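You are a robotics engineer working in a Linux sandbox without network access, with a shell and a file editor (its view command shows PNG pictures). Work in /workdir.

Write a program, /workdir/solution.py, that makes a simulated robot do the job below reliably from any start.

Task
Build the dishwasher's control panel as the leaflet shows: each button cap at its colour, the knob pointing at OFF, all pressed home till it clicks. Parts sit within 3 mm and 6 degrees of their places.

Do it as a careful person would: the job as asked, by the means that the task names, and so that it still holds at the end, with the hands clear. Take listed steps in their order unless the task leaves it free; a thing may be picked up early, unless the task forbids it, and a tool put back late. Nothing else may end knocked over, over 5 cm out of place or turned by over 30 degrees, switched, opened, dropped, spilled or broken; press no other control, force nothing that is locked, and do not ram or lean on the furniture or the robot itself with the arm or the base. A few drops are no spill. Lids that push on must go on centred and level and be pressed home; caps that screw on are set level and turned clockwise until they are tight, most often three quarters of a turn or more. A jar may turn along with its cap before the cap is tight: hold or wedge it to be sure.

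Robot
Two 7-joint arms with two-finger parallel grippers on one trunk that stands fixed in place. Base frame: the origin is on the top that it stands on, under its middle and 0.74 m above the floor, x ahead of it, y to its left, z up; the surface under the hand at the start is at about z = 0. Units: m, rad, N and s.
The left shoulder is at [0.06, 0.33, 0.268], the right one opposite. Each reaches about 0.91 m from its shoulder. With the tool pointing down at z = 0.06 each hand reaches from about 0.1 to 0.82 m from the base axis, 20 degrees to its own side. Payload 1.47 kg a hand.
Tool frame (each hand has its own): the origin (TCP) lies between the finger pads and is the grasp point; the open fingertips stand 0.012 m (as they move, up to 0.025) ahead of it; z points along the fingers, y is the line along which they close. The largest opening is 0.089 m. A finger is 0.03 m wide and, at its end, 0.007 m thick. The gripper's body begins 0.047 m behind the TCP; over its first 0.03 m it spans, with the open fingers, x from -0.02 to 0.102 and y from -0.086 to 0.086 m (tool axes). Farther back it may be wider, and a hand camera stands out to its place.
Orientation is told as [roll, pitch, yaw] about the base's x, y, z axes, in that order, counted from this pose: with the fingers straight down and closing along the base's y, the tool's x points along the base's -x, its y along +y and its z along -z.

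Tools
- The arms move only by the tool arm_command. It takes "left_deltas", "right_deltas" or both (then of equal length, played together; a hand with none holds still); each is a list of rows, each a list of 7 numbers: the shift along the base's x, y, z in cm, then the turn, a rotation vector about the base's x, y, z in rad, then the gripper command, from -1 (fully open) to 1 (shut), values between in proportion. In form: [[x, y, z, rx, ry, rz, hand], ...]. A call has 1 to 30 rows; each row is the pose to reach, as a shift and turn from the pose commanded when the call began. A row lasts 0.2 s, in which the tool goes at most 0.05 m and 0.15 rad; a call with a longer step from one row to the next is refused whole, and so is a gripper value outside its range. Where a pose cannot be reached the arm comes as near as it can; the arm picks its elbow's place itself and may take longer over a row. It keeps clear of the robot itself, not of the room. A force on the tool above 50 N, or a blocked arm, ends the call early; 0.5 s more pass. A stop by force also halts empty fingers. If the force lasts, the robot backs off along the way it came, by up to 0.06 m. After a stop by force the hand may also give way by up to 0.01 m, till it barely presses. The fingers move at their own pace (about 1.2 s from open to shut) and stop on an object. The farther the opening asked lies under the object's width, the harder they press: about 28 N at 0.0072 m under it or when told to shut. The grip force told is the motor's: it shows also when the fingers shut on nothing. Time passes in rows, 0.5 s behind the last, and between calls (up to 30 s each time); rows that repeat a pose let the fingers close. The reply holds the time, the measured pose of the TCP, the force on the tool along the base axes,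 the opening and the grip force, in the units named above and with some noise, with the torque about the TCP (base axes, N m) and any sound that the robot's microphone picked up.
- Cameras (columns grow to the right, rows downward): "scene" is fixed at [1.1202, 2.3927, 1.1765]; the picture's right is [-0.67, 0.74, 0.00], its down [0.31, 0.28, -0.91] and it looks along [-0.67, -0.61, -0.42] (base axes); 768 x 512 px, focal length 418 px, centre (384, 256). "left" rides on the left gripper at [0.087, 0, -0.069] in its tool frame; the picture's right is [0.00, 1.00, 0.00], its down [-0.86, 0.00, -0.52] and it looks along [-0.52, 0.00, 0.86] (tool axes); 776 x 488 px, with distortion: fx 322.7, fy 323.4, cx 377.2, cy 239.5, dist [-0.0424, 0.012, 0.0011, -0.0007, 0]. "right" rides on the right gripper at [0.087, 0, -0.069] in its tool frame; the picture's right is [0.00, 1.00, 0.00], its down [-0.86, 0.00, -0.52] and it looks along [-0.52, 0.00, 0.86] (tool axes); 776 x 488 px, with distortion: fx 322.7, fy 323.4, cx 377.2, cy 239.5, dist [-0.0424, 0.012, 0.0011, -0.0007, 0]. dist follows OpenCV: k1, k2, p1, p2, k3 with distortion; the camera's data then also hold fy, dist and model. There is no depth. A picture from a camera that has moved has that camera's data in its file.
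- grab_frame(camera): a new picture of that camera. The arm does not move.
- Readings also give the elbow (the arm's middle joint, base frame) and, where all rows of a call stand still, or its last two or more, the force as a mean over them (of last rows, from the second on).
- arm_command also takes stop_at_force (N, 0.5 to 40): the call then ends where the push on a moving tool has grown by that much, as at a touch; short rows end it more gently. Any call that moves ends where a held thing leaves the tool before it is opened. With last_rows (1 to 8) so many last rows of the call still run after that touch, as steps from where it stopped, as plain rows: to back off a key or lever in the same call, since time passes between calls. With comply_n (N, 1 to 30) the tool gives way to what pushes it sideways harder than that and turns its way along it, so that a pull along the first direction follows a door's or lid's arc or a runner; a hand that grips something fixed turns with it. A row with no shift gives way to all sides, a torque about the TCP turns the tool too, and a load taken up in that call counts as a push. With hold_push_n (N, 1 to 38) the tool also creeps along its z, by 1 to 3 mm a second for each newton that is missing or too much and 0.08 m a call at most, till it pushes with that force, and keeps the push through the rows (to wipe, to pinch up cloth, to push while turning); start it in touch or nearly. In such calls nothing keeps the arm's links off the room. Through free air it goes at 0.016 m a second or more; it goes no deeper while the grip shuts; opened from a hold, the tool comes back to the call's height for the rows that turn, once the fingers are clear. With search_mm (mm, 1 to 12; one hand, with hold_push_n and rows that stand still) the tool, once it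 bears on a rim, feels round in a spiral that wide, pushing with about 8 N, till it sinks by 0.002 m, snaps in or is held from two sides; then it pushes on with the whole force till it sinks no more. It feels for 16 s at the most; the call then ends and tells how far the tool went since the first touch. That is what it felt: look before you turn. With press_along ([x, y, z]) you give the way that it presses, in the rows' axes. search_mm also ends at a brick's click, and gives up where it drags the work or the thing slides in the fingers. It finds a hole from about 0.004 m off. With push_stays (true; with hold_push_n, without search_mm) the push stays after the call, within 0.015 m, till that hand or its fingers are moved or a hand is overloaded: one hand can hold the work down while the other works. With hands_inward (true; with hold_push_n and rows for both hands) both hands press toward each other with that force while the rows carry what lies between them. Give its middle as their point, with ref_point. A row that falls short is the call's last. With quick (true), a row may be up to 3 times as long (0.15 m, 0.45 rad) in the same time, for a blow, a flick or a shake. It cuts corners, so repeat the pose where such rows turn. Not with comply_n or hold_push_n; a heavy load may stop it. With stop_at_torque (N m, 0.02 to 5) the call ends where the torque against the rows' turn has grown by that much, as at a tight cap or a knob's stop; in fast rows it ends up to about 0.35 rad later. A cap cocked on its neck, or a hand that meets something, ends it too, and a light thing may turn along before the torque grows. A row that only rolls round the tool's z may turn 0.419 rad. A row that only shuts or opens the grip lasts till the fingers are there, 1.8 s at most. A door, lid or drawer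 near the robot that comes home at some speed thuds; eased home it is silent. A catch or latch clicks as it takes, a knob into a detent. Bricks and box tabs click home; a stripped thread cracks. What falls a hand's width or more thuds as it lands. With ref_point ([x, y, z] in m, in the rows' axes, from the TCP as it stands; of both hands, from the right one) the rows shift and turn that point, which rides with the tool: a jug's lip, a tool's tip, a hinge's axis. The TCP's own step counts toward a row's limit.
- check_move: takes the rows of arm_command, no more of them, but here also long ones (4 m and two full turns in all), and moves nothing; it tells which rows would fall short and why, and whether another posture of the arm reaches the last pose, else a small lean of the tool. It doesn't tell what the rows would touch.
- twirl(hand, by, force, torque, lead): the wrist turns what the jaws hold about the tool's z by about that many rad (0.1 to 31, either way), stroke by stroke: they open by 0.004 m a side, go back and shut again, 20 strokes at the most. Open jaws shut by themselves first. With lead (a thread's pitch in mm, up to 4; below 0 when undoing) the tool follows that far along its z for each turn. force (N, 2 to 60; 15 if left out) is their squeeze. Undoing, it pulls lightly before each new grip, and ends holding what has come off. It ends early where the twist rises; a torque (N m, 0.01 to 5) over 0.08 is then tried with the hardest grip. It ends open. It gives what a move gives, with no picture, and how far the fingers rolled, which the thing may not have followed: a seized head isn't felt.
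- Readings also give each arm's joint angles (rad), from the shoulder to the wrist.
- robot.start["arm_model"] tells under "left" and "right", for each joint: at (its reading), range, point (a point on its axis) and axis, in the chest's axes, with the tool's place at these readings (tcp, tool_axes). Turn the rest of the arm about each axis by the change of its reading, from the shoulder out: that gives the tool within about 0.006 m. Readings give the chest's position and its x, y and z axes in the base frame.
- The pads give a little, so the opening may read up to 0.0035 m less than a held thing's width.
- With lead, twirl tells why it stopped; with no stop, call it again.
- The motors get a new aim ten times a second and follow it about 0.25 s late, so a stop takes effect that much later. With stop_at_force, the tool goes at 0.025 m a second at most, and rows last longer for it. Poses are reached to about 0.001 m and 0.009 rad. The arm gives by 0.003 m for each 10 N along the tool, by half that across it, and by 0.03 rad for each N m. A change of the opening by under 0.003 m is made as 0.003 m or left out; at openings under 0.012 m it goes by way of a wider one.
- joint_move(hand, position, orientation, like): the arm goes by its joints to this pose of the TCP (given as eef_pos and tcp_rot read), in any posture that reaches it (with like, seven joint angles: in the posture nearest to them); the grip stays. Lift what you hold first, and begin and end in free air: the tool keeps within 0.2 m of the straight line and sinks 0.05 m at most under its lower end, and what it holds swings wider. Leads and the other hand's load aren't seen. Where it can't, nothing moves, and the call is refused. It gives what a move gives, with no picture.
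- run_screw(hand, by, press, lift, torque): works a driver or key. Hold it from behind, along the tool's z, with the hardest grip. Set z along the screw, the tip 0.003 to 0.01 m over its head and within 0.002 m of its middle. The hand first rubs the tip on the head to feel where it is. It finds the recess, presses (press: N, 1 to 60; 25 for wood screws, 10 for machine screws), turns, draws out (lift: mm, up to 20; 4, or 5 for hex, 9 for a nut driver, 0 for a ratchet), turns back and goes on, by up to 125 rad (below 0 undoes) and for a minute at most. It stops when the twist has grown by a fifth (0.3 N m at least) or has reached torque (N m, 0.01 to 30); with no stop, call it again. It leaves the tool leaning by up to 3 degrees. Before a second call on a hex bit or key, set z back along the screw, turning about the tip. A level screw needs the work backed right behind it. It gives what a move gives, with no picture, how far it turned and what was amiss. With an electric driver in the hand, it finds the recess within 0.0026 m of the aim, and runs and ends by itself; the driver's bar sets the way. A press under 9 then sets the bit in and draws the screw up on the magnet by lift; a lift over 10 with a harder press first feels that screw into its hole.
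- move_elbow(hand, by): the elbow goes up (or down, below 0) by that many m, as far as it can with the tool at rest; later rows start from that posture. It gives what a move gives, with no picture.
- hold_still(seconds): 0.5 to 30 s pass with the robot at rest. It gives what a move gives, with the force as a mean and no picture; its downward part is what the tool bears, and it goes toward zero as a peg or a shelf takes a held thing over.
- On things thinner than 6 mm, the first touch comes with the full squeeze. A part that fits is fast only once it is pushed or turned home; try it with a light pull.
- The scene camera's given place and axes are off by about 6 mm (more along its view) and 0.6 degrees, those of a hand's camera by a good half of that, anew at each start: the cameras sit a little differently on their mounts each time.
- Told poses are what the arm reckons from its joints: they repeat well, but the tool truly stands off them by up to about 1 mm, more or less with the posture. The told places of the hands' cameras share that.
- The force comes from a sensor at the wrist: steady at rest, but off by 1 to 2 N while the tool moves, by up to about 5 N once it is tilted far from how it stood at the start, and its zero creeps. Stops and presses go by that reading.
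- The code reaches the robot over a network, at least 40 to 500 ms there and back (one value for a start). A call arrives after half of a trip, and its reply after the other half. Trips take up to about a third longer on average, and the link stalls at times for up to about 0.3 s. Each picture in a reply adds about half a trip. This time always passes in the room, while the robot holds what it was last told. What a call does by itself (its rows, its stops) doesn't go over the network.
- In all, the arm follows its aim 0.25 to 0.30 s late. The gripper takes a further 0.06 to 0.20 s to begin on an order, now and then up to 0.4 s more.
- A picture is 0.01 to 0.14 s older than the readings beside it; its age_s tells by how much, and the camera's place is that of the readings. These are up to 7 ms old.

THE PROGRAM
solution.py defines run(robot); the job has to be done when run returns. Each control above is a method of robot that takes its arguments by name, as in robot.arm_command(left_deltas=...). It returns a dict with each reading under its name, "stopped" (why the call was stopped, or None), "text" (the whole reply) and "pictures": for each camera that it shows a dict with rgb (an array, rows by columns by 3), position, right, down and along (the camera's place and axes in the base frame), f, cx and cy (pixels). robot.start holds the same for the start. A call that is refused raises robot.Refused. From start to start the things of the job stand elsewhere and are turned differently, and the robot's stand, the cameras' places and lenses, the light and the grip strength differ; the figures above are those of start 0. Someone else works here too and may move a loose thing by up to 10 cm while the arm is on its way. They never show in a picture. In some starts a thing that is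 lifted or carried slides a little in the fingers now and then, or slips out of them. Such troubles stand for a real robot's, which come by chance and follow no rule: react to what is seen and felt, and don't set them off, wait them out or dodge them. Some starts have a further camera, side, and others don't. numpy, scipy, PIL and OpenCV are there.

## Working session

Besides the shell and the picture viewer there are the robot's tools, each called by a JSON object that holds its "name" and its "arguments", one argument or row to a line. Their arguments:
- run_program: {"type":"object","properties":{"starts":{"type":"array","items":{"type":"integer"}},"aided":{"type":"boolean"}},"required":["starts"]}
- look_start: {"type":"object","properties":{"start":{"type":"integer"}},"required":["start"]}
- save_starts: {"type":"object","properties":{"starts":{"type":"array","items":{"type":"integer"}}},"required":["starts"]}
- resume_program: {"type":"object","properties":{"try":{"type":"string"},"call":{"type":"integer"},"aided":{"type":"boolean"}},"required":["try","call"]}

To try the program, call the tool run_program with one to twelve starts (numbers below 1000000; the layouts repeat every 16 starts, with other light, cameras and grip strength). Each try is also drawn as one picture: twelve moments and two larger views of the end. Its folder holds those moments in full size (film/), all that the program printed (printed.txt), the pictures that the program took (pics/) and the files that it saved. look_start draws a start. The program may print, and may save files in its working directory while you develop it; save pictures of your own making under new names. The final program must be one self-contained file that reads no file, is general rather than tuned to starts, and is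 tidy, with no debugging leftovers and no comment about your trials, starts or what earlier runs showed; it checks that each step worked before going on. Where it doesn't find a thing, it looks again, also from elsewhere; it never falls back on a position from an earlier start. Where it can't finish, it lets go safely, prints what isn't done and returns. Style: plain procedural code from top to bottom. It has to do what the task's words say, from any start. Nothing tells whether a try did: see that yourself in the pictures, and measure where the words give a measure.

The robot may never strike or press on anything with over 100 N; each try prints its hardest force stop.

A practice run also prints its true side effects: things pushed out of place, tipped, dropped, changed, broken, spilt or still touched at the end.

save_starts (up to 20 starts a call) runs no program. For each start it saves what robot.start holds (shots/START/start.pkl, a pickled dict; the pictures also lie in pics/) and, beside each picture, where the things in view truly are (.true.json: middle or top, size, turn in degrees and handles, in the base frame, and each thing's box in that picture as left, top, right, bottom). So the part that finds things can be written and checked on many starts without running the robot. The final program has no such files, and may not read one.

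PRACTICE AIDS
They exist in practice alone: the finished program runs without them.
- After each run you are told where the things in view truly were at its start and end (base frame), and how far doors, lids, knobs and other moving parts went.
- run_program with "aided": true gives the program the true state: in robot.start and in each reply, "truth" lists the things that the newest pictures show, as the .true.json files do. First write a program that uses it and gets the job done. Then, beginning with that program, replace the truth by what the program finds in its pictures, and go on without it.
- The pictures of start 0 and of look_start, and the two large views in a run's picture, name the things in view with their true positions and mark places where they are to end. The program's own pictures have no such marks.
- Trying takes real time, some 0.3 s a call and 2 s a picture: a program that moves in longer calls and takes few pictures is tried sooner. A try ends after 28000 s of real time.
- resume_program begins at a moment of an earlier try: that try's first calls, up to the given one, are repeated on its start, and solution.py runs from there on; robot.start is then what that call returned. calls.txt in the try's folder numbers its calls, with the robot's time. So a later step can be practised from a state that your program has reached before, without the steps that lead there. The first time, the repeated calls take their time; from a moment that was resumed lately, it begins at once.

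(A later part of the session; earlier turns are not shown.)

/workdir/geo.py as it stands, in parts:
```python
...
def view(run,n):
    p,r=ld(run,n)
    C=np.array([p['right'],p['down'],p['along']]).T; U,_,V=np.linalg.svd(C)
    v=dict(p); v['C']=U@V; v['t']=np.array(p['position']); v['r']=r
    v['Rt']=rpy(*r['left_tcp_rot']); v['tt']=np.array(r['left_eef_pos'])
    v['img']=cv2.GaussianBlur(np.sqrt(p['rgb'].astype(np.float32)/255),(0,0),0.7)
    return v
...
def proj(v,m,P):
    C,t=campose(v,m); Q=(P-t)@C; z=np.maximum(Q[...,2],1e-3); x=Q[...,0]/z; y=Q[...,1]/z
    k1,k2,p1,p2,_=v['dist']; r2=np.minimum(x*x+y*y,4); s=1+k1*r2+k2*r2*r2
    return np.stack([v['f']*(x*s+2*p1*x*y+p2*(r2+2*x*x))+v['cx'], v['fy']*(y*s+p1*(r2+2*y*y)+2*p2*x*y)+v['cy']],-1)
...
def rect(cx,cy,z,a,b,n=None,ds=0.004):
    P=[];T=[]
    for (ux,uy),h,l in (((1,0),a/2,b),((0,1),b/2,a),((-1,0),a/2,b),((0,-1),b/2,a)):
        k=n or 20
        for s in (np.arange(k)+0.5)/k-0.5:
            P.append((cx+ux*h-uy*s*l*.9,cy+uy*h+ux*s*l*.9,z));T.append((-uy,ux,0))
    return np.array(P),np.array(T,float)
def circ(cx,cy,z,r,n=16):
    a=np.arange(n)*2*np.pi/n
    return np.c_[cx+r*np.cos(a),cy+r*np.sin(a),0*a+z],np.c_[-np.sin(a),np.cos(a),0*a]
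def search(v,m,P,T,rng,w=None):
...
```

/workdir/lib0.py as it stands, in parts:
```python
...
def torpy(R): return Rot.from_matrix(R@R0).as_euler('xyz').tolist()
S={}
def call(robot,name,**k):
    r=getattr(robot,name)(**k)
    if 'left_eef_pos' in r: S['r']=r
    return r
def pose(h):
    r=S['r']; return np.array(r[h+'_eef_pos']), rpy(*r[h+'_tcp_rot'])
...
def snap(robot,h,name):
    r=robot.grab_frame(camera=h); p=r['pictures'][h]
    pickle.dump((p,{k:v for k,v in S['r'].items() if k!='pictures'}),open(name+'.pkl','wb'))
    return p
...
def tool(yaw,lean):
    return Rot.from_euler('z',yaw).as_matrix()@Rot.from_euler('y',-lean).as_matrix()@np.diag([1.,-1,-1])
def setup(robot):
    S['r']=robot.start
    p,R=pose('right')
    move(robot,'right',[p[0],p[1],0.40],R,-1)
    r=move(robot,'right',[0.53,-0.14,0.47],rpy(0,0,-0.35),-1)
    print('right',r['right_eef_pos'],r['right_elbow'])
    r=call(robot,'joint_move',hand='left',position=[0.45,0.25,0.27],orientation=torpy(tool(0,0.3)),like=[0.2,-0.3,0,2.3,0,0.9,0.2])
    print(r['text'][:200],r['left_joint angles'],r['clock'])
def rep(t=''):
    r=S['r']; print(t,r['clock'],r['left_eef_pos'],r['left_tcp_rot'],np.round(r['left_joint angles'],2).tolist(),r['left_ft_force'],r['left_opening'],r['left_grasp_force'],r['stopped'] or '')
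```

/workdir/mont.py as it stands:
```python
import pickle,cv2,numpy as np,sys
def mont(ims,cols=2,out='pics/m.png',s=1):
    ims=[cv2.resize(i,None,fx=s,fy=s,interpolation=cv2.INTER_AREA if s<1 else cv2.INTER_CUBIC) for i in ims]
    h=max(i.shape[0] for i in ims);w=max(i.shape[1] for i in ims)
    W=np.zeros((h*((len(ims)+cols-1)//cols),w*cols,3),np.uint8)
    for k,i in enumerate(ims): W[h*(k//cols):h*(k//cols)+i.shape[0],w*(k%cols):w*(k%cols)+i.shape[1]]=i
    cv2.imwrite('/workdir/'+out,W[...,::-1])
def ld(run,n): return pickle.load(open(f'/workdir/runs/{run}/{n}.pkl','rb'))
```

View /workdir/pics/m.png

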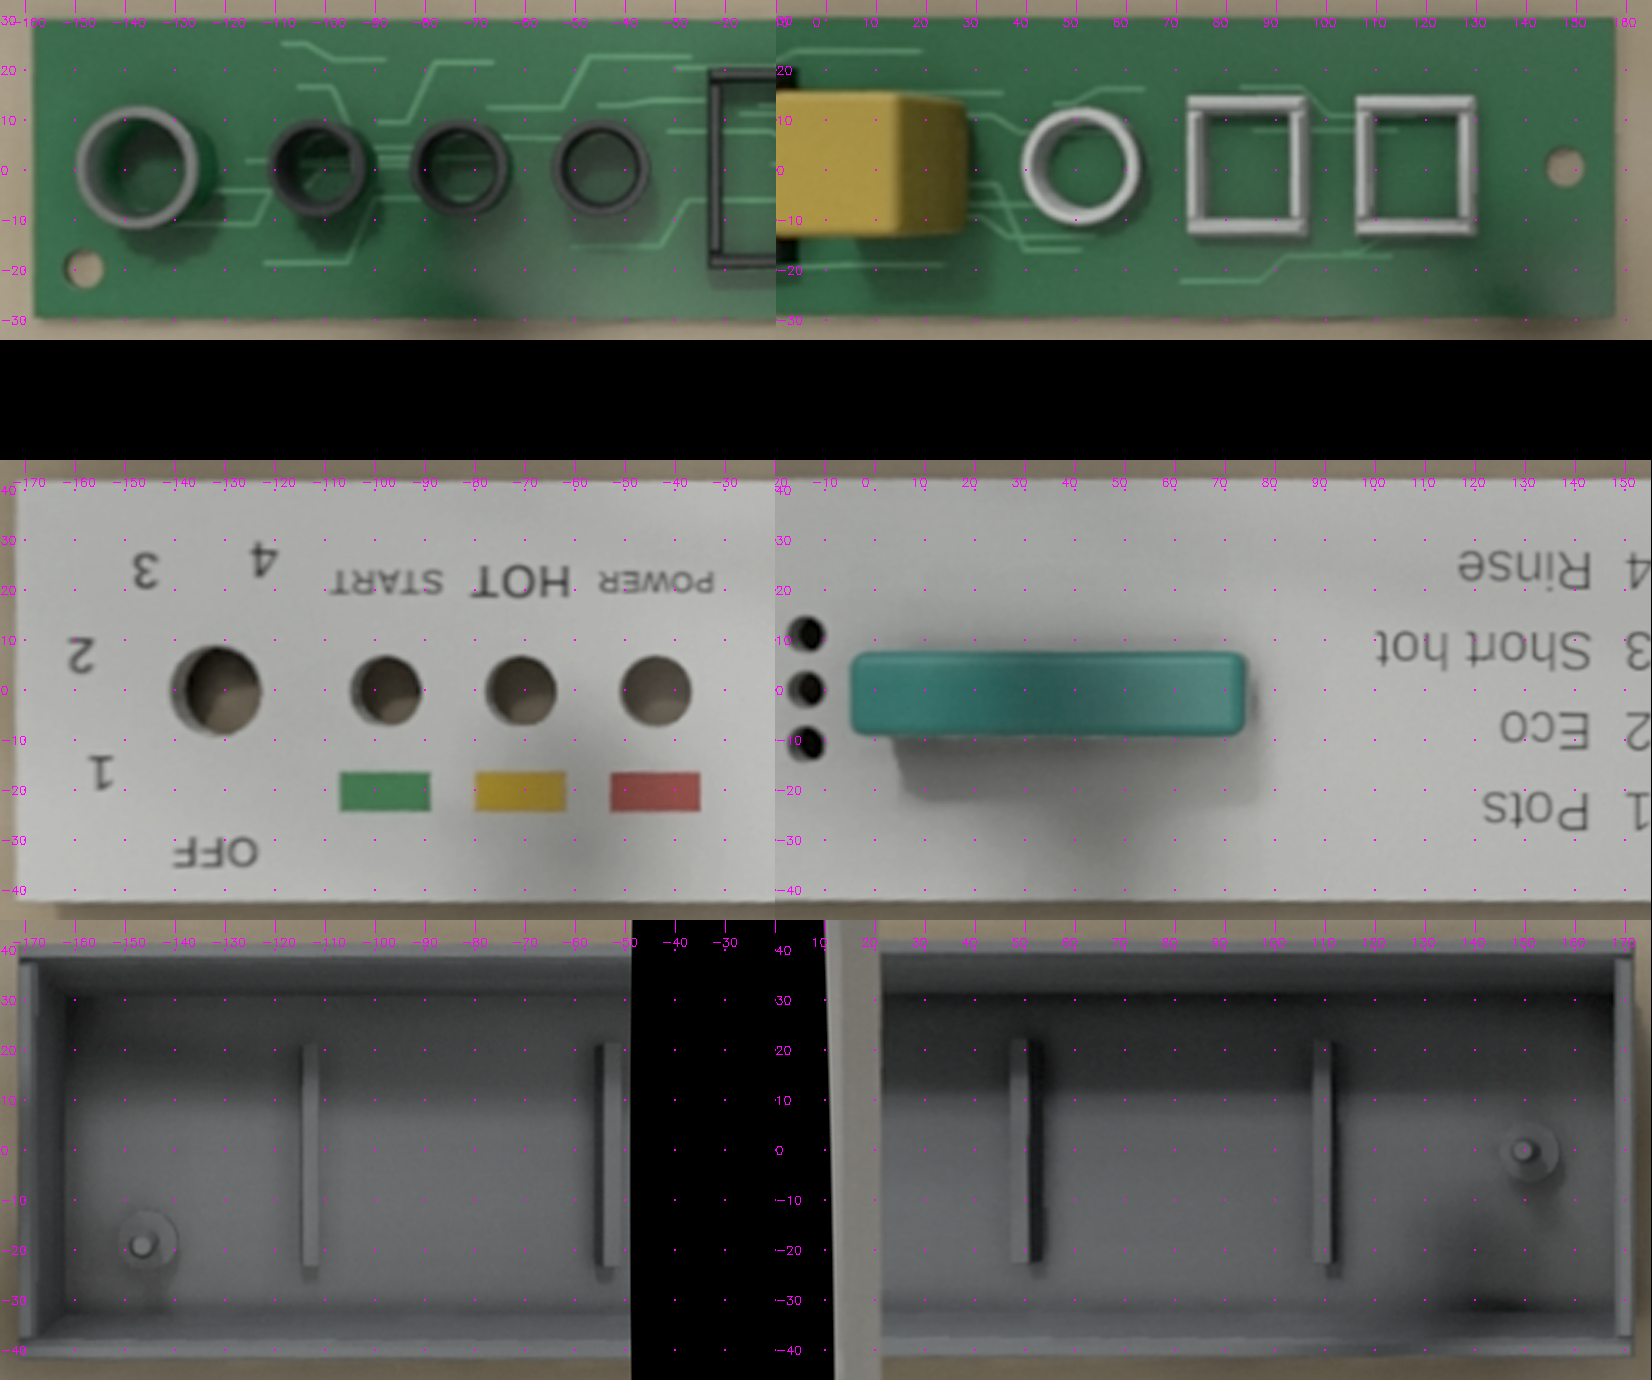

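```bash
cd /workdir; cat > fit1.py <<'E'
from geo import *
V=[view('004_start1','v%02d'%i) for i in range(35)]; m=np.load('m1.npy')
def fit(name,fn,x0,views,rngs=(4,3,2,1.5),w=None,vis=None):
    x=np.array(x0,float)/1000
    for rng in rngs:
        obs=[]
        for i in views:
            v=V[i]; P,T=fn(x); q,n,ok=search(v,m,P,T,rng,w)
            N=np.c_[T[:,1],-T[:,0],T[:,2]]; s=((v['t']-P)*N).sum(1)
            if vis=='far': ok&=s<0
            if vis=='near': ok&=s>0
            if np.linalg.norm(P.mean(0)-v['t'])<0.26 and ok.sum()>2: obs.append((v,q[ok],n[ok],ok))
        f=lambda z: np.concatenate([((proj(v,m,fn(z)[0][ok])-q)*n).sum(1) for v,q,n,ok in obs])
        s=least_squares(f,x,loss='cauchy',f_scale=.6,x_scale=1e-3); x=s.x
    print(name,np.round(x*1000,1),len(obs),len(s.fun),round(np.median(np.abs(s.fun)),2))
A=range(35)
C=lambda cx,cy:(lambda x:circ(cx+x[0],cy+x[1],x[2],x[3],24))
Rc=lambda cx,cy:(lambda x:rect(cx+x[0],cy+x[1],x[2],x[3],x[4],6))
if __name__=='__main__':
  for n,x in [('hole1',(-148,-20,11,4)),('hole2',(148,0,11,4))]: fit(n,C(.53,.305),x,A,w=[1,-.5,0],vis='near')
  for n,x in [('shaftsock',(-132,0,22,11.5)),('buzzsock',(54,0,15,11.5))]: fit(n,C(.53,.305),x,A,w=[1,0,0],vis='far')
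  for n,x in [('s1',(-98,0,22,9)),('s2',(-71,0,22,9)),('s3',(-44,0,22,9))]: fit(n,C(.53,.305),x,A,w=[0,-1,0],vis='far')
  for n,x in [('r1',(88,0,15,24,28)),('r2',(120,0,15,24,28))]: fit(n,Rc(.53,.305),x,A,w=[1,0,0],vis='far')
  fit('guide',Rc(.53,.305),(-14,0,15,19,39),A,w=[0,-1,0],vis='far')
  fit('cube',Rc(.53,.305),(18,0,28,26,26),A,w=[1,0,-.5],vis='far')
  for n,x in [('f0',(-132,0,18.5,9)),('f1',(-98,0,18.5,7)),('f2',(-71,0,18.5,7)),('f3',(-44,0,18.5,7)),('g1',(-14,-11,18.5,3.5)),('g2',(-14,0,18.5,3.5))]: fit(n,C(.53,.055),x,A,w=[-1,-1,-1],vis='near')
  for n,x in [('m1',(-98,-20.5,18.5,18,8)),('m2',(-71,-20.5,18.5,18,8)),('m3',(-44,-20.5,18.5,18,8))]: fit(n,Rc(.53,.055),x,A,w=[0,0,-1])
  fit('handle',Rc(.53,.055),(40,0,33,70,15),A,w=[-1,0,0],vis='far',rngs=(8,5,3,2))
  fit('front',lambda x:rect(.53+x[0],.055+x[1],x[2],x[3],x[4],20),(0,0,18.5,344,84),A,w=[-.5,0,1],vis='far')
  fit('board',lambda x:rect(.53+x[0],.305+x[1],x[2],x[3],x[4],20),(0,0,11,316,60),A,w=[-1,1,0],vis='far')
  fit('case',lambda x:rect(.53+x[0],.185+x[1],x[2],x[3],x[4],20),(0,0,45,344,84),A,w=[-1,0,.7],vis='far')
  for n,c,x,w in [('green',(.315,.31),(0,0,21.5,10),[-1,.5,0]),('red',(.263,.31),(0,0,21.5,10),[.5,-1,0]),('yellow',(.211,.31),(0,0,21.5,10),[.5,0,-1]),('knob',(.28,.235),(0,0,27,18),[-1,0,0]),('shaft',(.305,.16),(0,0,45,8),[-1,0,1]),('buzzer',(.76,.24),(0,0,25,8),[-1,0,0]),('stem',(.75,.16),(0,0,42,6),[0,0,1]),('stem',(.795,.16),(0,0,42,6),[0,0,1])]: fit(n,C(*c),x,A,w=w,vis='far')
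  fit('relay',Rc(.76,.31),(0,0,27,16,20),A,w=[-1,0,1],vis='far')
  fit('relay',Rc(.81,.31),(0,0,27,16,20),A,w=[-1,0,1],vis='far')
  fit('lguide',Rc(.815,.24),(0,0,27,12,32),A,w=[.5,0,-1],vis='far')
E
python3 fit1.py
```

```text
hole1 [-147.5  -22.1   12.8    4.2] 3 32 0.15Traceback (most recent call last):
  File "/workdir/fit1.py", line 20, in <module>
    for n,x in [('hole1',(-148,-20,11,4)),('hole2',(148,0,11,4))]: fit(n,C(.53,.305),x,A,w=[1,-.5,0],vis='near')
                                                                   ~~~^^^^^^^^^^^^^^^^^^^^^^^^^^^^^^^^^^^^^^^^^^
  File "/workdir/fit1.py", line 14, in fit
    s=least_squares(f,x,loss='cauchy',f_scale=.6,x_scale=1e-3); x=s.x
    return func(*args, **kwargs)
    vector_fun = VectorFunction(
        fun_wrapped,
    ...<6 lines>...
        workers=workers
    )
    self._update_fun()
    ~~~~~~~~~~~~~~~~^^
    self.f = self.fun_wrapped(xp_copy(self.x))
             ~~~~~~~~~~~~~~~~^^^^^^^^^^^^^^^^^
    return np.atleast_1d(self.fun(x))
                         ~~~~~~~~^^^
    return self.f(x, *self.args, **self.kwargs)
           ~~~~~~^^^^^^^^^^^^^^^^^^^^^^^^^^^^^^
  File "/workdir/fit1.py", line 13, in <lambda>
    f=lambda z: np.concatenate([((proj(v,m,fn(z)[0][ok])-q)*n).sum(1) for v,q,n,ok in obs])
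                ~~~~~~~~~~~~~~^^^^^^^^^^^^^^^^^^^^^^^^^^^^^^^^^^^^^^^^^^^^^^^^^^^^^^^^^^^^^
ValueError: need at least one array to concatenate
```

```bash
cd /workdir; sed -i 's/search(v,m,P,T,rng,w)/search(v,m,P,T,rng,None if w is None else -np.array(w))/' fit1.py; python3 fit1.py
```

```text
hole1 [-147.8  -19.8   10.3    3.4] 9 77 0.3
hole2 [147.8   0.4  11.    3.6] 7 69 0.44
shaftsock [-132.1   -0.    20.2   11.4] 9 82 0.25
buzzsock [53.8  0.3 15.1 11.3] 11 106 0.25
s1 [-98.3   0.   19.9   7.8] 8 91 0.35
s2 [-71.    0.   20.    7.6] 9 97 0.34
s3 [-44.    0.2  19.8   7.7] 9 83 0.38
r1 [86.8  0.8 14.3 23.4 26.7] 9 83 0.3
r2 [118.9   1.   14.   23.5  27.2] 8 83 0.46
guide [-13.2  -0.8  17.1  17.6  37.2] 8 73 0.25
cube [17.8  0.5 27.8 24.3 26.2] 11 118 0.39
f0 [-131.9   -0.2   18.6    9.2] 6 61 0.3
f1 [-98.1  -0.1  18.    7. ] 7 69 0.21
f2 [-71.   -0.1  18.2   7. ] 8 85 0.29
f3 [-44.   -0.1  18.    7. ] 10 98 0.25
g1 [-14.1 -11.   17.9   3.4] 5 50 0.23
g2 [-14.    0.1  18.1   3.4] 7 71 0.25
m1 [-97.9 -20.1  18.5  18.1   8. ] 8 164 0.22
m2 [-70.9 -20.2  18.4  17.8   7.8] 7 154 0.17
m3 [-44.  -20.2  18.4  17.8   7.9] 6 128 0.12
handle [-81.7  38.5  35.  -78.7  91.7] 4 22 0.33
front [  0.7  -0.   17.9 345.7  84.6] 13 333 0.29
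board [  0.    0.3  10.5 316.   59.7] 16 419 0.38
case [  0.5   0.   43.9 345.1  84.5] 25 428 0.44
green [ 0.2 -0.4 21.1  9.3] 6 68 0.32
red [ 0.1 -0.4 21.2  9.2] 6 68 0.3
yellow [ 0.2 -0.6 20.9  9.1] 3 32 0.22
knob [ 0.1 -0.4 26.5 17.3] 8 65 0.36
shaft [ 0.1 -0.3 44.6  7.2] 9 78 0.41
buzzer [ 0.1  0.7 25.   7.8] 9 87 0.39
stem [-0.2  0.5 41.7  5.7] 6 66 0.39
stem [-0.   0.5 41.5  6. ] 4 51 0.29
relay [-0.3  0.5 27.9 15.3 19.8] 4 54 0.21
relay [ 0.   0.5 28.2 15.6 19.7] 4 42 0.16
lguide [ 0.5  1.4 29.5 12.5 30.9] 4 32 0.21
```

```bash
cd /workdir
cat lib0.py > solution.py; cat >> solution.py <<'E'
def run(robot):
    setup(robot)
    R=tool(0,0)
    r=call(robot,'joint_move',hand='left',position=[0.53,0.185,0.12],orientation=torpy(R),like=[0.3,0.2,0,2.1,0,0.8,0.3]); rep()
    def ramp(name,d,n,reps=1):
        out=[]
        for s in [1]*n+[-1]*n:
            r=call(robot,'arm_command',left_deltas=[[*(np.array(d)*s).tolist(),-1]]*reps)
            out.append([*r['left_eef_pos'],*r['left_tcp_rot'][:2],r['left_tcp_rot'][2]%(2*np.pi)-np.pi,*r['left_joint angles']])
        o=np.array(out); o[:,:3]-=[0.53,0.185,0.12]; o[:,6:]-=o[0,6:]
        print(name)
        for k,nm in enumerate('x y z r p w j1 j2 j3 j4 j5 j6 j7'.split()):
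            print(' ',nm,' '.join('%g'%round(v*1000,1) for v in o[:,k]))
    ramp('x',[0.03,0,0,0,0,0],14)
    ramp('y',[0,0.03,0,0,0,0],14)
    ramp('yaw',[0,0,0,0,0,0.002],10)
    ramp('z',[0,0,-0.2,0,0,0],12)
E
```

```text
(no output)
```

{"name": "run_program", "arguments": {
  "starts": [1]
}}

```text
start 1: the program ran to its end; ended at 98 s after 104 calls; force stops 0; side effects: none; picture: runs/005_start1/film.png
truly, at the start (base frame, m): panel case middle [0.53, 0.185, 0.027], turned -180.0 degrees; circuit board middle [0.53, 0.305, 0.019], turned -180.0 degrees; light guide middle [0.815, 0.24, 0.023], turned -180.0 degrees; button stem middle [0.75, 0.16, 0.026], turned -180.0 degrees; button stem middle [0.795, 0.16, 0.026], turned -180.0 degrees; button stem middle [0.84, 0.16, 0.026], turned -180.0 degrees; dial shaft middle [0.305, 0.16, 0.027], turned -180.0 degrees; relay middle [0.76, 0.31, 0.018], turned -180.0 degrees; relay middle [0.81, 0.31, 0.018], turned -180.0 degrees; buzzer middle [0.76, 0.24, 0.017], turned -180.0 degrees; panel front middle [0.53, 0.055, 0.022], turned -180.0 degrees; red button cap middle [0.263, 0.31, 0.015], turned -180.0 degrees; yellow button cap middle [0.211, 0.31, 0.015], turned -180.0 degrees; green button cap middle [0.315, 0.31, 0.015], turned -180.0 degrees; programme knob middle [0.28, 0.235, 0.018], turned -180.0 degrees; control panel leaflet middle [0.462, -0.147, 0.133], turned -176.0 degrees
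truly, at the end (base frame, m): panel case middle [0.53, 0.185, 0.027], turned -180.0 degrees; circuit board middle [0.53, 0.305, 0.019], turned -180.0 degrees; light guide middle [0.815, 0.24, 0.023], turned -180.0 degrees; button stem middle [0.75, 0.16, 0.026], turned -180.0 degrees; button stem middle [0.795, 0.16, 0.026], turned -180.0 degrees; button stem middle [0.84, 0.16, 0.026], turned -180.0 degrees; dial shaft middle [0.305, 0.16, 0.027], turned -180.0 degrees; relay middle [0.76, 0.31, 0.018], turned -180.0 degrees; relay middle [0.81, 0.31, 0.018], turned -180.0 degrees; buzzer middle [0.76, 0.24, 0.017], turned -180.0 degrees; panel front middle [0.53, 0.055, 0.022], turned -180.0 degrees; red button cap middle [0.263, 0.31, 0.015], turned -180.0 degrees; yellow button cap middle [0.211, 0.31, 0.015], turned -180.0 degrees; green button cap middle [0.315, 0.31, 0.015], turned -180.0 degrees; programme knob middle [0.28, 0.235, 0.018], turned -180.0 degrees; control panel board middle [0.53, 0.18, 0.009], turned -180.0 degrees
 0.4 0.4 0.4 0.4 0.4 0.4 0.4 0.4 0.4 0.4 0.4 0.4 0.4 0.4 0.4 0.4 0.4 0.4 0.4 0.4 0.4 0.4 0.4 0.4 0.4
  j1 0 0 0 -1 -1 -1 -3 -3 -3 -3 -3 -5 -5 -5 -5 -5 -5 -3 -3 -3 -3 -3 -1 -1 -1 0 0 0
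  j2 0 0 0 -2 -2 -2 -2 -3 -2 -2 -2 -5 -5 -5 -5 -5 -5 -3 -3 -3 -3 -3 -3 -3 -3 0 -2 -2
  j3 0 0 0 -2 -2 -2 -2 -2 -2 -2 -2 -4 -4 -4 -4 -4 -4 -2 -2 -2 -2 -2 -2 -2 -2 0 0 0
  j4 0 0 0 4 4 4 5 5 5 5 5 5 5 5 5 5 5 4 4 4 4 4 4 4 4 0 0 0
  j5 0 0 0 0 0 0 1 1 1 1 1 1 1 1 1 1 1 1 1 1 1 1 0 0 0 0 0 0
  j6 0 0 0 0 0 0 -2 0 -2 -2 -2 0 1 1 1 1 1 1 1 1 1 1 1 1 1 1 1 1
  j7 0 0 0 -2 -2 -2 -6 -6 -6 -6 -6 -7 -7 -7 -7 -7 -7 -4 -4 -4 -4 -4 -2 -2 -2 0 0 0
yaw
  x 0.3 0.3 -0.3 -0.3 -0.3 -0.3 -0.3 -0.2 -0.2 -0.3 -0.2 -0.2 -0.3 -0.2 -0.2 -0.2 -0.2 -0.2 -0.2 -0.2
  y 0.5 0.5 -0.3 -0.2 -0.2 -0.2 -0.2 -0.2 -0.2 -0.2 -0.2 -0.2 -0.2 -0.2 -0.2 -0.2 -0.2 -0.2 -0.2 -0.2
  z 0.4 0.4 0.3 0.3 0.3 0.3 0.3 0.3 0.3 0.3 0.3 0.3 0.3 0.3 0.3 0.3 0.3 0.3 0.2 0.2
  r -2 -2 -2 -2 -2 -2 -2 -2 -2 -2 -2 -2 -2 -2 -2 -2 -2 -2 -2 -2
  p 2 2 2 2 2 2 2 2 2 2 2 2 2 2 2 2 2 2 2 2
  w 0.4 0.4 8.6 8.6 8.6 8.6 8.6 17.6 17.6 17.6 17.6 17.6 17.6 8.6 8.6 8.6 8.6 8.6 0.4 0.4
  j1 0 0 2 2 2 2 2 2 2 2 2 2 2 2 2 2 2 2 0 0
  j2 0 0 -1 -1 -1 -1 -1 -1 0 0 -1 -1 -1 0 0 0 0 0 0 0
  j3 0 0 -2 -2 -2 -2 -2 -2 -2 -2 -2 -2 -2 0 -2 -2 -2 -2 0 0
  j4 0 0 2 2 2 2 2 2 2 2 2 2 2 2 2 2 2 2 2 2
  j5 0 0 0 0 0 0 0 1 1 1 1 1 1 0 0 0 0 0 0 0
  j6 0 0 0 0 0 0 0 0 0 0 0 0 0 0 0 0 0 0 0 0
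  j7 0 0 10 10 10 10 10 19 19 19 19 19 19 10 10 10 10 10 1 1
z
  x -0.4 -0.5 -0.5 -0.2 0 -0.4 -0.2 0 -0.3 -0.3 0 0.4 0.2 0.1 0.3 0.2 0.3 0.1 0.2 -0.2 -0.3 -0.1 -0.2 -0.4
  y -0.1 0 0 -0.2 -0.2 0 -0.4 -0.1 -0.1 -0.1 -0.3 -0.6 -0.5 -0.3 -0.4 -0.2 -0.4 -0.3 -0.2 -0.4 -0.3 0 -0.3 -0.2
  z -2 -4.3 -6.2 -8.3 -10.3 -12.3 -14.3 -15.4 -17.9 -20 -22.5 -24.5 -21.9 -19.8 -18 -16 -13.8 -11.9 -10.1 -8 -6 -3.7 -1.5 0.3
  r -2 -2 -2 -2 -2 -2 -2 -2 -2 -2 -2 -2 -2 -2 -2 -2 -2 -2 -2 -2 -2 -2 -2 -2
  p 2 0 0 2 2 2 2 2 0 2 0 2 2 2 2 2 2 2 2 2 2 2 2 2
  w 0.4 0.4 0.4 0.4 0.4 0.4 0.4 0.4 0.4 0.4 0.4 0.4 0.4 0.4 0.4 0.4 0.4 0.4 0.4 0.4 0.4 0.4 0.4 0.4
  j1 0 0 0 0 0 0 0 0 0 0 0 0 0 0 0 0 0 0 0 0 0 0 0 0
  j2 0 3 7 10 14 19 23 24 28 31 38 42 37 33 30 26 21 17 14 10 7 3 0 -5
  j3 0 0 0 0 0 0 0 0 0 0 0 -2 0 0 0 0 0 0 0 0 0 0 0 1
  j4 0 2 2 4 6 7 9 11 13 14 14 16 14 13 11 9 9 7 6 6 4 0 -1 -1
  j5 0 0 0 -2 -2 -2 -2 -2 -2 -4 -4 -4 -4 -4 -2 -2 -2 -2 -2 -2 0 0 0 0
  j6 0 -5 -12 -17 -23 -28 -33 -38 -42 -49 -54 -59 -54 -49 -44 -38 -33 -28 -23 -17 -12 -7 -2 4
  j7 0 0 0 0 2 2 2 2 2 2 2 4 2 2 2 2 2 2 2 2 0 0 0 0
```

```bash
cd /workdir; tail -n 57 runs/005_start1/printed.txt | cut -c1-200
```

```text
 9.8 [0.5302, 0.1847, 0.1212] [-0.002, 0.002, 3.142] [0.25, 0.21, 0.05, 2.11, -0.02, 0.82, 0.31] [0.1, 0.0, -0.2] 0.0889 0.1 
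x
  x 0.4 0.4 1.1 1.1 1.1 1.7 2.5 2.5 2.5 2.5 3 2.9 3.7 4.3 4.3 4.3 3 3 3 3 1.6 1.7 1.7 1.7 1.1 1.2 0.7 0.6
  y -0.3 -0.3 0.4 0.3 0.3 -0.8 0.3 0.1 0.1 0.1 0.1 0 0.8 -0.4 -0.2 -0.2 0 0 0 0 0.1 0.1 0.1 0.1 -0.7 -0.5 0.4 0.3
  z -0.3 -0.2 -0.1 -0.1 -0.1 0 -0.4 -0.3 -0.3 -0.3 -0.2 0 -0.3 -0.3 -0.4 -0.4 -0.5 -0.5 -0.5 -0.5 -0.3 -0.3 -0.3 -0.3 -0.3 -0.4 -0.3 -0.4
  r -2 -2 -2 -2 -2 -2 -2 -2 -2 -2 -2 -2 -2 -2 -2 -2 -2 -2 -2 -2 -2 -2 -2 -2 -2 -2 -2 -2
  p 2 2 2 2 2 2 2 2 2 2 0 2 2 2 2 2 2 2 2 2 2 2 2 2 2 2 2 2
  w 0.4 0.4 0.4 0.4 0.4 0.4 0.4 0.4 0.4 0.4 0.4 0.4 0.4 0.4 0.4 0.4 0.4 0.4 0.4 0.4 0.4 0.4 0.4 0.4 0.4 0.4 0.4 0.4
  j1 0 0 0 0 0 0 0 0 0 0 0 0 -1 0 0 0 0 0 0 0 0 0 0 0 0 0 0 0
  j2 0 0 2 2 2 5 7 5 5 5 9 7 9 12 12 12 7 9 9 9 4 4 4 4 2 2 0 0
  j3 0 0 -2 -2 -2 0 -2 -2 -2 -2 -2 -2 -2 -2 -2 -2 -2 -2 -2 -2 -2 -2 -2 -2 0 0 0 0
  j4 0 0 -2 -2 -2 -5 -9 -9 -9 -9 -10 -10 -12 -16 -16 -16 -10 -10 -10 -10 -3 -5 -5 -5 -2 -2 0 0
  j5 0 0 0 0 0 0 0 0 0 0 0 0 0 0 0 0 0 0 0 0 0 0 0 0 0 0 0 0
  j6 0 0 0 0 0 2 2 2 2 2 4 2 4 4 4 4 2 2 2 2 0 0 0 0 0 0 -1 -1
  j7 0 0 -1 -1 -1 0 -1 -1 -1 -1 -1 -1 -3 -1 -1 -1 -1 -1 -1 -1 -1 -1 -1 -1 0 0 -1 -1
y
  x 0.6 0.6 0.6 -0.1 -0.1 -0.1 0 -0.1 0 -0.1 -0.1 0.1 0.1 0.1 0.1 0.1 0.1 0 0 0 0 0 -0.3 -0.4 -0.4 0.3 0.3 0.3
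  y 0.3 0.3 0.3 1.3 1.2 1.2 2.9 2.7 2.7 2.7 2.7 3.9 4 4 4 4 4 2.4 2.6 2.6 2.6 2.6 1.4 1.2 1.2 0.4 0.5 0.5
  z -0.4 -0.4 -0.4 -0.4 -0.4 -0.4 -0.5 -0.4 -0.5 -0.5 -0.5 0.3 0.2 0.2 0.2 0.2 0.2 0.4 0.4 0.4 0.4 0.4 0.1 0.3 0.3 0.4 0.4 0.4
  r -2 -2 -2 -2 -2 -2 -2 -2 -2 -2 -2 -2 -2 -2 -2 -2 -2 -2 -2 -2 -2 -2 -2 -2 -2 -2 -2 -2
  p 2 2 2 2 2 2 2 2 2 2 2 2 2 2 2 2 2 2 2 2 2 2 0 2 2 2 2 2
  w 0.4 0.4 0.4 0.4 0.4 0.4 0.4 0.4 0.4 0.4 0.4 0.4 0.4 0.4 0.4 0.4 0.4 0.4 0.4 0.4 0.4 0.4 0.4 0.4 0.4 0.4 0.4 0.4
  j1 0 0 0 -1 -1 -1 -3 -3 -3 -3 -3 -5 -5 -5 -5 -5 -5 -3 -3 -3 -3 -3 -1 -1 -1 0 0 0
  j2 0 0 0 -2 -2 -2 -2 -3 -2 -2 -2 -5 -5 -5 -5 -5 -5 -3 -3 -3 -3 -3 -3 -3 -3 0 -2 -2
  j3 0 0 0 -2 -2 -2 -2 -2 -2 -2 -2 -4 -4 -4 -4 -4 -4 -2 -2 -2 -2 -2 -2 -2 -2 0 0 0
  j4 0 0 0 4 4 4 5 5 5 5 5 5 5 5 5 5 5 4 4 4 4 4 4 4 4 0 0 0
  j5 0 0 0 0 0 0 1 1 1 1 1 1 1 1 1 1 1 1 1 1 1 1 0 0 0 0 0 0
  j6 0 0 0 0 0 0 -2 0 -2 -2 -2 0 1 1 1 1 1 1 1 1 1 1 1 1 1 1 1 1
  j7 0 0 0 -2 -2 -2 -6 -6 -6 -6 -6 -7 -7 -7 -7 -7 -7 -4 -4 -4 -4 -4 -2 -2 -2 0 0 0
yaw
  x 0.3 0.3 -0.3 -0.3 -0.3 -0.3 -0.3 -0.2 -0.2 -0.3 -0.2 -0.2 -0.3 -0.2 -0.2 -0.2 -0.2 -0.2 -0.2 -0.2
  y 0.5 0.5 -0.3 -0.2 -0.2 -0.2 -0.2 -0.2 -0.2 -0.2 -0.2 -0.2 -0.2 -0.2 -0.2 -0.2 -0.2 -0.2 -0.2 -0.2
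  z 0.4 0.4 0.3 0.3 0.3 0.3 0.3 0.3 0.3 0.3 0.3 0.3 0.3 0.3 0.3 0.3 0.3 0.3 0.2 0.2
  r -2 -2 -2 -2 -2 -2 -2 -2 -2 -2 -2 -2 -2 -2 -2 -2 -2 -2 -2 -2
  p 2 2 2 2 2 2 2 2 2 2 2 2 2 2 2 2 2 2 2 2
  w 0.4 0.4 8.6 8.6 8.6 8.6 8.6 17.6 17.6 17.6 17.6 17.6 17.6 8.6 8.6 8.6 8.6 8.6 0.4 0.4
  j1 0 0 2 2 2 2 2 2 2 2 2 2 2 2 2 2 2 2 0 0
  j2 0 0 -1 -1 -1 -1 -1 -1 0 0 -1 -1 -1 0 0 0 0 0 0 0
  j3 0 0 -2 -2 -2 -2 -2 -2 -2 -2 -2 -2 -2 0 -2 -2 -2 -2 0 0
  j4 0 0 2 2 2 2 2 2 2 2 2 2 2 2 2 2 2 2 2 2
  j5 0 0 0 0 0 0 0 1 1 1 1 1 1 0 0 0 0 0 0 0
  j6 0 0 0 0 0 0 0 0 0 0 0 0 0 0 0 0 0 0 0 0
  j7 0 0 10 10 10 10 10 19 19 19 19 19 19 10 10 10 10 10 1 1
z
  x -0.4 -0.5 -0.5 -0.2 0 -0.4 -0.2 0 -0.3 -0.3 0 0.4 0.2 0.1 0.3 0.2 0.3 0.1 0.2 -0.2 -0.3 -0.1 -0.2 -0.4
  y -0.1 0 0 -0.2 -0.2 0 -0.4 -0.1 -0.1 -0.1 -0.3 -0.6 -0.5 -0.3 -0.4 -0.2 -0.4 -0.3 -0.2 -0.4 -0.3 0 -0.3 -0.2
  z -2 -4.3 -6.2 -8.3 -10.3 -12.3 -14.3 -15.4 -17.9 -20 -22.5 -24.5 -21.9 -19.8 -18 -16 -13.8 -11.9 -10.1 -8 -6 -3.7 -1.5 0.3
  r -2 -2 -2 -2 -2 -2 -2 -2 -2 -2 -2 -2 -2 -2 -2 -2 -2 -2 -2 -2 -2 -2 -2 -2
  p 2 0 0 2 2 2 2 2 0 2 0 2 2 2 2 2 2 2 2 2 2 2 2 2
  w 0.4 0.4 0.4 0.4 0.4 0.4 0.4 0.4 0.4 0.4 0.4 0.4 0.4 0.4 0.4 0.4 0.4 0.4 0.4 0.4 0.4 0.4 0.4 0.4
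  j1 0 0 0 0 0 0 0 0 0 0 0 0 0 0 0 0 0 0 0 0 0 0 0 0
  j2 0 3 7 10 14 19 23 24 28 31 38 42 37 33 30 26 21 17 14 10 7 3 0 -5
  j3 0 0 0 0 0 0 0 0 0 0 0 -2 0 0 0 0 0 0 0 0 0 0 0 1
  j4 0 2 2 4 6 7 9 11 13 14 14 16 14 13 11 9 9 7 6 6 4 0 -1 -1
  j5 0 0 0 -2 -2 -2 -2 -2 -2 -4 -4 -4 -4 -4 -2 -2 -2 -2 -2 -2 0 0 0 0
  j6 0 -5 -12 -17 -23 -28 -33 -38 -42 -49 -54 -59 -54 -49 -44 -38 -33 -28 -23 -17 -12 -7 -2 4
  j7 0 0 0 0 2 2 2 2 2 2 2 4 2 2 2 2 2 2 2 2 0 0 0 0
```

```bash
cd /workdir
cat lib0.py > solution.py; cat >> solution.py <<'E'
C={}
def gv(o): return float(np.clip(1-2*o/0.089,-1,1))
def rows(robot,ps,g=None,**k):
    if g is not None: C['g']=g
    L=[[*((p-C['p'])*100).tolist(),*Rot.from_matrix(R@C['R'].T).as_rotvec().tolist(),C['g']] for p,R in ps]
    r=call(robot,'arm_command',left_deltas=L,**k)
    C['p'],C['R']=ps[-1]
    if r['stopped'] or 'hold_push_n' in k:
        C['p']=np.array([*C['p'][:2],pose('left')[0][2]])
    ex=[l for l in r['text'].split('\n') if not l.startswith(('left','right','clock','chest','head'))]
    if ex: print('   >',[e[:200] for e in ex],[k for k in r if not k.startswith(('left','right','clock','chest','head'))])
    return r
def go(robot,p,R=None,g=None,step=0.04,**k):
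    p=np.array(p,float); R=C['R'] if R is None else R
    d=p-C['p']; w=Rot.from_matrix(R@C['R'].T).as_rotvec()
    n=max(1,int(np.ceil(max(np.linalg.norm(d)/step,np.linalg.norm(w)/0.13))))
    return rows(robot,[(C['p']+d*i/n,Rot.from_rotvec(w*i/n).as_matrix()@C['R']) for i in range(1,n+1)],g,**k)
def settle(robot,p,R):
    p=np.array(p)
    for i in range(4):
        e=p-pose('left')[0]
        if np.linalg.norm(e[:2])<0.00045 and abs(e[2])<0.001: break
        go(robot,C['p']+e*(1 if np.linalg.norm(e)>0.001 else 0.7),R)
    C['p']=p
def log(t):
    r=S['r']; print(' ',t,np.round(np.array(r['left_eef_pos'])*1000,1).tolist(),r['left_tcp_rot'],'F',r['left_ft_force'],'M',r['left_moment'],r['left_opening'],r['left_grasp_force'])
def put(robot,name,src,ztip,w,lean,dst,zh,depth):
    print(name)
    R=tool(0,lean); off=-R[:,2]*0.025
    off[2]+=0.015*abs(np.sin(lean))
    a=np.array([*src,ztip])+off
    go(robot,[*C['p'][:2],0.11]); go(robot,[*a[:2],0.11],R,gv(w+0.016))
    go(robot,a+[0,0,0.03]); go(robot,a,step=0.01); settle(robot,a,R); log('at')
    rows(robot,[(a,R)],1); log('grip')
    go(robot,a+[0,0,0.02],step=0.005); go(robot,[*a[:2],0.11]); log('lift'); snap(robot,'left',name+'_hand')
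    b=np.array([*dst,ztip+zh-0.009])+off
    go(robot,[*b[:2],0.11]); go(robot,b,step=0.015); settle(robot,b,R); log('hover'); rep(); snap(robot,'left',name+'_hover')
    z0=a[2]-0.009
    r=go(robot,b-[0,0,depth],step=0.002,stop_at_force=3); log('touch bottom=%.1f'%((pose('left')[0][2]-z0)*1000))
    for F in (6,12,18,24,30):
        r=rows(robot,[(C['p'],R)]*5,hold_push_n=F,press_along=[0,0,-1]); log('push %d bottom=%.1f'%(F,(pose('left')[0][2]-z0)*1000))
        if 'click' in r['text']: break
    go(robot,C['p']+[0,0,0.003]); log('ease')
    rows(robot,[(C['p'],R)],gv(w+0.008)); log('open')
    go(robot,C['p']+[0,0,0.04],step=0.01); snap(robot,'left',name+'_done')
def run(robot):
    setup(robot); C['p'],C['R']=np.array([0.45,0.25,0.27]),tool(0,0.3); C['g']=-1
    go(robot,[0.5,0.3,0.11],tool(0,0))
    X,Y=0.53,0.185
    put(robot,'board',(.548,.305),.014,.026,0,(X+.018,Y),.045,.035)
    put(robot,'relay1',(.81,.31),.015,.020,.3,(X+.119,Y),.035,.02)
    put(robot,'relay2',(.76,.31),.015,.020,.15,(X+.087,Y),.035,.02)
    put(robot,'guide',(.815,.24),.017,.032,.3,(X-.014,Y),.037,.02)
    put(robot,'buzzer',(.76,.24),.015,.016,.15,(X+.054,Y),.035,.02)
    put(robot,'stem1',(.84,.16),.024,.012,.42,(X-.044,Y),.04,.025)
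    put(robot,'stem2',(.795,.16),.024,.012,.3,(X-.071,Y),.04,.025)
    put(robot,'stem3',(.75,.16),.024,.012,.15,(X-.098,Y),.04,.025)
    put(robot,'shaft',(.305,.16),.027,.016,0,(X-.132,Y),.04,.025)
    go(robot,[*C['p'][:2],0.12]); go(robot,[0.45,0.2,0.12],tool(0,0.2),-1); snap(robot,'left','all1'); go(robot,[0.58,0.2,0.12]); snap(robot,'left','all2')
E
```

```text
(no output)
```

{"name": "run_program", "arguments": {
  "starts": [1]
}}

```text
start 1: the program ran to its end; ended at 312 s after 229 calls; force stops 0; side effects: none; picture: runs/006_start1/film.png
truly, at the start (base frame, m): panel case middle [0.53, 0.185, 0.027], turned -180.0 degrees; circuit board middle [0.53, 0.305, 0.019], turned -180.0 degrees; light guide middle [0.815, 0.24, 0.023], turned -180.0 degrees; button stem middle [0.75, 0.16, 0.026], turned -180.0 degrees; button stem middle [0.795, 0.16, 0.026], turned -180.0 degrees; button stem middle [0.84, 0.16, 0.026], turned -180.0 degrees; dial shaft middle [0.305, 0.16, 0.027], turned -180.0 degrees; relay middle [0.76, 0.31, 0.018], turned -180.0 degrees; relay middle [0.81, 0.31, 0.018], turned -180.0 degrees; buzzer middle [0.76, 0.24, 0.017], turned -180.0 degrees; panel front middle [0.53, 0.055, 0.022], turned -180.0 degrees; red button cap middle [0.263, 0.31, 0.015], turned -180.0 degrees; yellow button cap middle [0.211, 0.31, 0.015], turned -180.0 degrees; green button cap middle [0.315, 0.31, 0.015], turned -180.0 degrees; programme knob middle [0.28, 0.235, 0.018], turned -180.0 degrees; control panel leaflet middle [0.462, -0.147, 0.133], turned -176.0 degrees
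truly, at the end (base frame, m): panel case middle [0.531, 0.184, 0.027], turned 180.0 degrees; circuit board middle [0.532, 0.183, 0.031], turned 180.0 degrees; light guide middle [0.519, 0.183, 0.037], turned 180.0 degrees; button stem middle [0.435, 0.183, 0.04], turned -180.0 degrees; button stem middle [0.462, 0.183, 0.04], turned 178.0 degrees; button stem middle [0.489, 0.183, 0.04], turned -180.0 degrees; relay middle [0.618, 0.183, 0.033], turned 177.0 degrees; relay middle [0.651, 0.183, 0.033], turned 177.0 degrees; buzzer middle [0.586, 0.183, 0.031], turned 177.0 degrees; panel front middle [0.53, 0.055, 0.022], turned -180.0 degrees; programme knob middle [0.28, 0.235, 0.018], turned -180.0 degrees; control panel board middle [0.531, 0.18, 0.009], turned -180.0 degrees; control panel leaflet middle [0.462, -0.147, 0.133], turned -176.0 degrees
 -0.02] 0.0121 28.2
  push 6 bottom=22.7 [428.9, 184.8, 64.7] [0.003, 0.162, 3.138] F [-0.3, 1.6, 6.2] M [-0.05, 0.06, -0.01] 0.0121 27.7
  push 12 bottom=22.7 [429.5, 184.6, 64.7] [0.003, 0.162, 3.138] F [-2.2, 2.4, 10.7] M [-0.02, 0.11, -0.01] 0.0121 27.9
  push 18 bottom=22.7 [429.8, 184.4, 64.7] [0.005, 0.166, 3.138] F [-4.5, 2.5, 16.7] M [-0.02, 0.11, -0.01] 0.0121 27.9
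  push 24 bottom=22.4 [429.9, 184.4, 64.4] [0.005, 0.169, 3.138] F [-7.7, 3.8, 23.1] M [0.0, 0.07, -0.01] 0.0121 28.2
  push 30 bottom=18.5 [431.3, 184.2, 60.5] [0.005, 0.171, 3.14] F [-7.9, 5.6, 27.7] M [0.09, 0.12, 0.01] 0.0121 27.7
  ease [431.3, 184.2, 60.5] [0.005, 0.171, 3.14] F [-3.7, 2.6, 19.4] M [0.03, 0.06, 0.0] 0.0121 27.4
  open [431.2, 184.1, 60.4] [0.005, 0.171, 3.14] F [0.0, 0.5, 0.2] M [-0.08, 0.02, -0.02] 0.0207 0.1
shaft
  at [305.4, 159.9, 52.2] [0.002, 0.011, -3.142] F [0.7, 0.2, 0.3] M [-0.05, 0.12, -0.01] 0.0316 0.1
  grip [305.3, 159.9, 52.0] [0.002, 0.011, -3.142] F [0.7, 0.2, 0.3] M [-0.04, 0.12, -0.01] 0.016 28.1
  lift [305.1, 160.1, 109.9] [0.004, 0.012, 3.142] F [0.3, 0.0, 0.5] M [-0.01, 0.05, -0.01] 0.016 27.3
  hover [398.4, 185.2, 82.8] [0.002, 0.01, -3.142] F [0.4, 0.2, 0.0] M [-0.05, 0.07, -0.01] 0.016 28.0
 290.5 [0.3984, 0.1852, 0.0828] [0.002, 0.01, -3.142] [0.4, -0.08, 0.0, 2.61, -0.0, 0.6, 0.41] [0.4, 0.2, 0.0] 0.016 28.0 
   > ["stopped in row 11 (left hand): the force on the tool changed by as much as was asked; the commanded pose now lies on the row's line, as far along as the tool got"] ['stopped', 'text', 'stopped in row 11 (left hand)', 'pictures']
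  touch bottom=23.3 [398.6, 185.1, 66.3] [0.002, 0.01, -3.142] F [0.5, 0.3, 0.8] M [-0.07, 0.08, -0.01] 0.016 27.7
  push 6 bottom=23.3 [399.1, 184.6, 66.3] [0.003, 0.014, -3.14] F [1.1, 1.0, 4.1] M [-0.07, 0.09, -0.01] 0.016 28.0
  push 12 bottom=23.0 [399.4, 184.6, 66.0] [0.004, 0.013, -3.142] F [-2.0, 2.4, 11.6] M [-0.07, 0.21, -0.01] 0.016 28.1
  push 18 bottom=23.0 [399.9, 184.3, 66.0] [0.004, 0.013, -3.142] F [-4.2, 3.3, 18.4] M [-0.05, 0.26, -0.01] 0.016 27.6
  push 24 bottom=23.2 [400.7, 184.2, 66.2] [0.004, 0.016, 3.142] F [-6.2, 2.9, 22.9] M [0.0, 0.29, -0.01] 0.016 28.1
  push 30 bottom=22.4 [400.7, 184.1, 65.4] [0.002, 0.017, -3.14] F [-8.0, 5.5, 29.3] M [0.08, 0.28, -0.01] 0.016 27.7
  ease [400.8, 184.0, 65.4] [0.002, 0.017, -3.14] F [-6.0, 4.7, 24.7] M [0.06, 0.25, -0.01] 0.016 28.1
  open [400.7, 184.0, 65.3] [0.002, 0.017, -3.14] F [0.5, 0.2, 0.3] M [-0.04, 0.09, -0.01] 0.025 0.1
```

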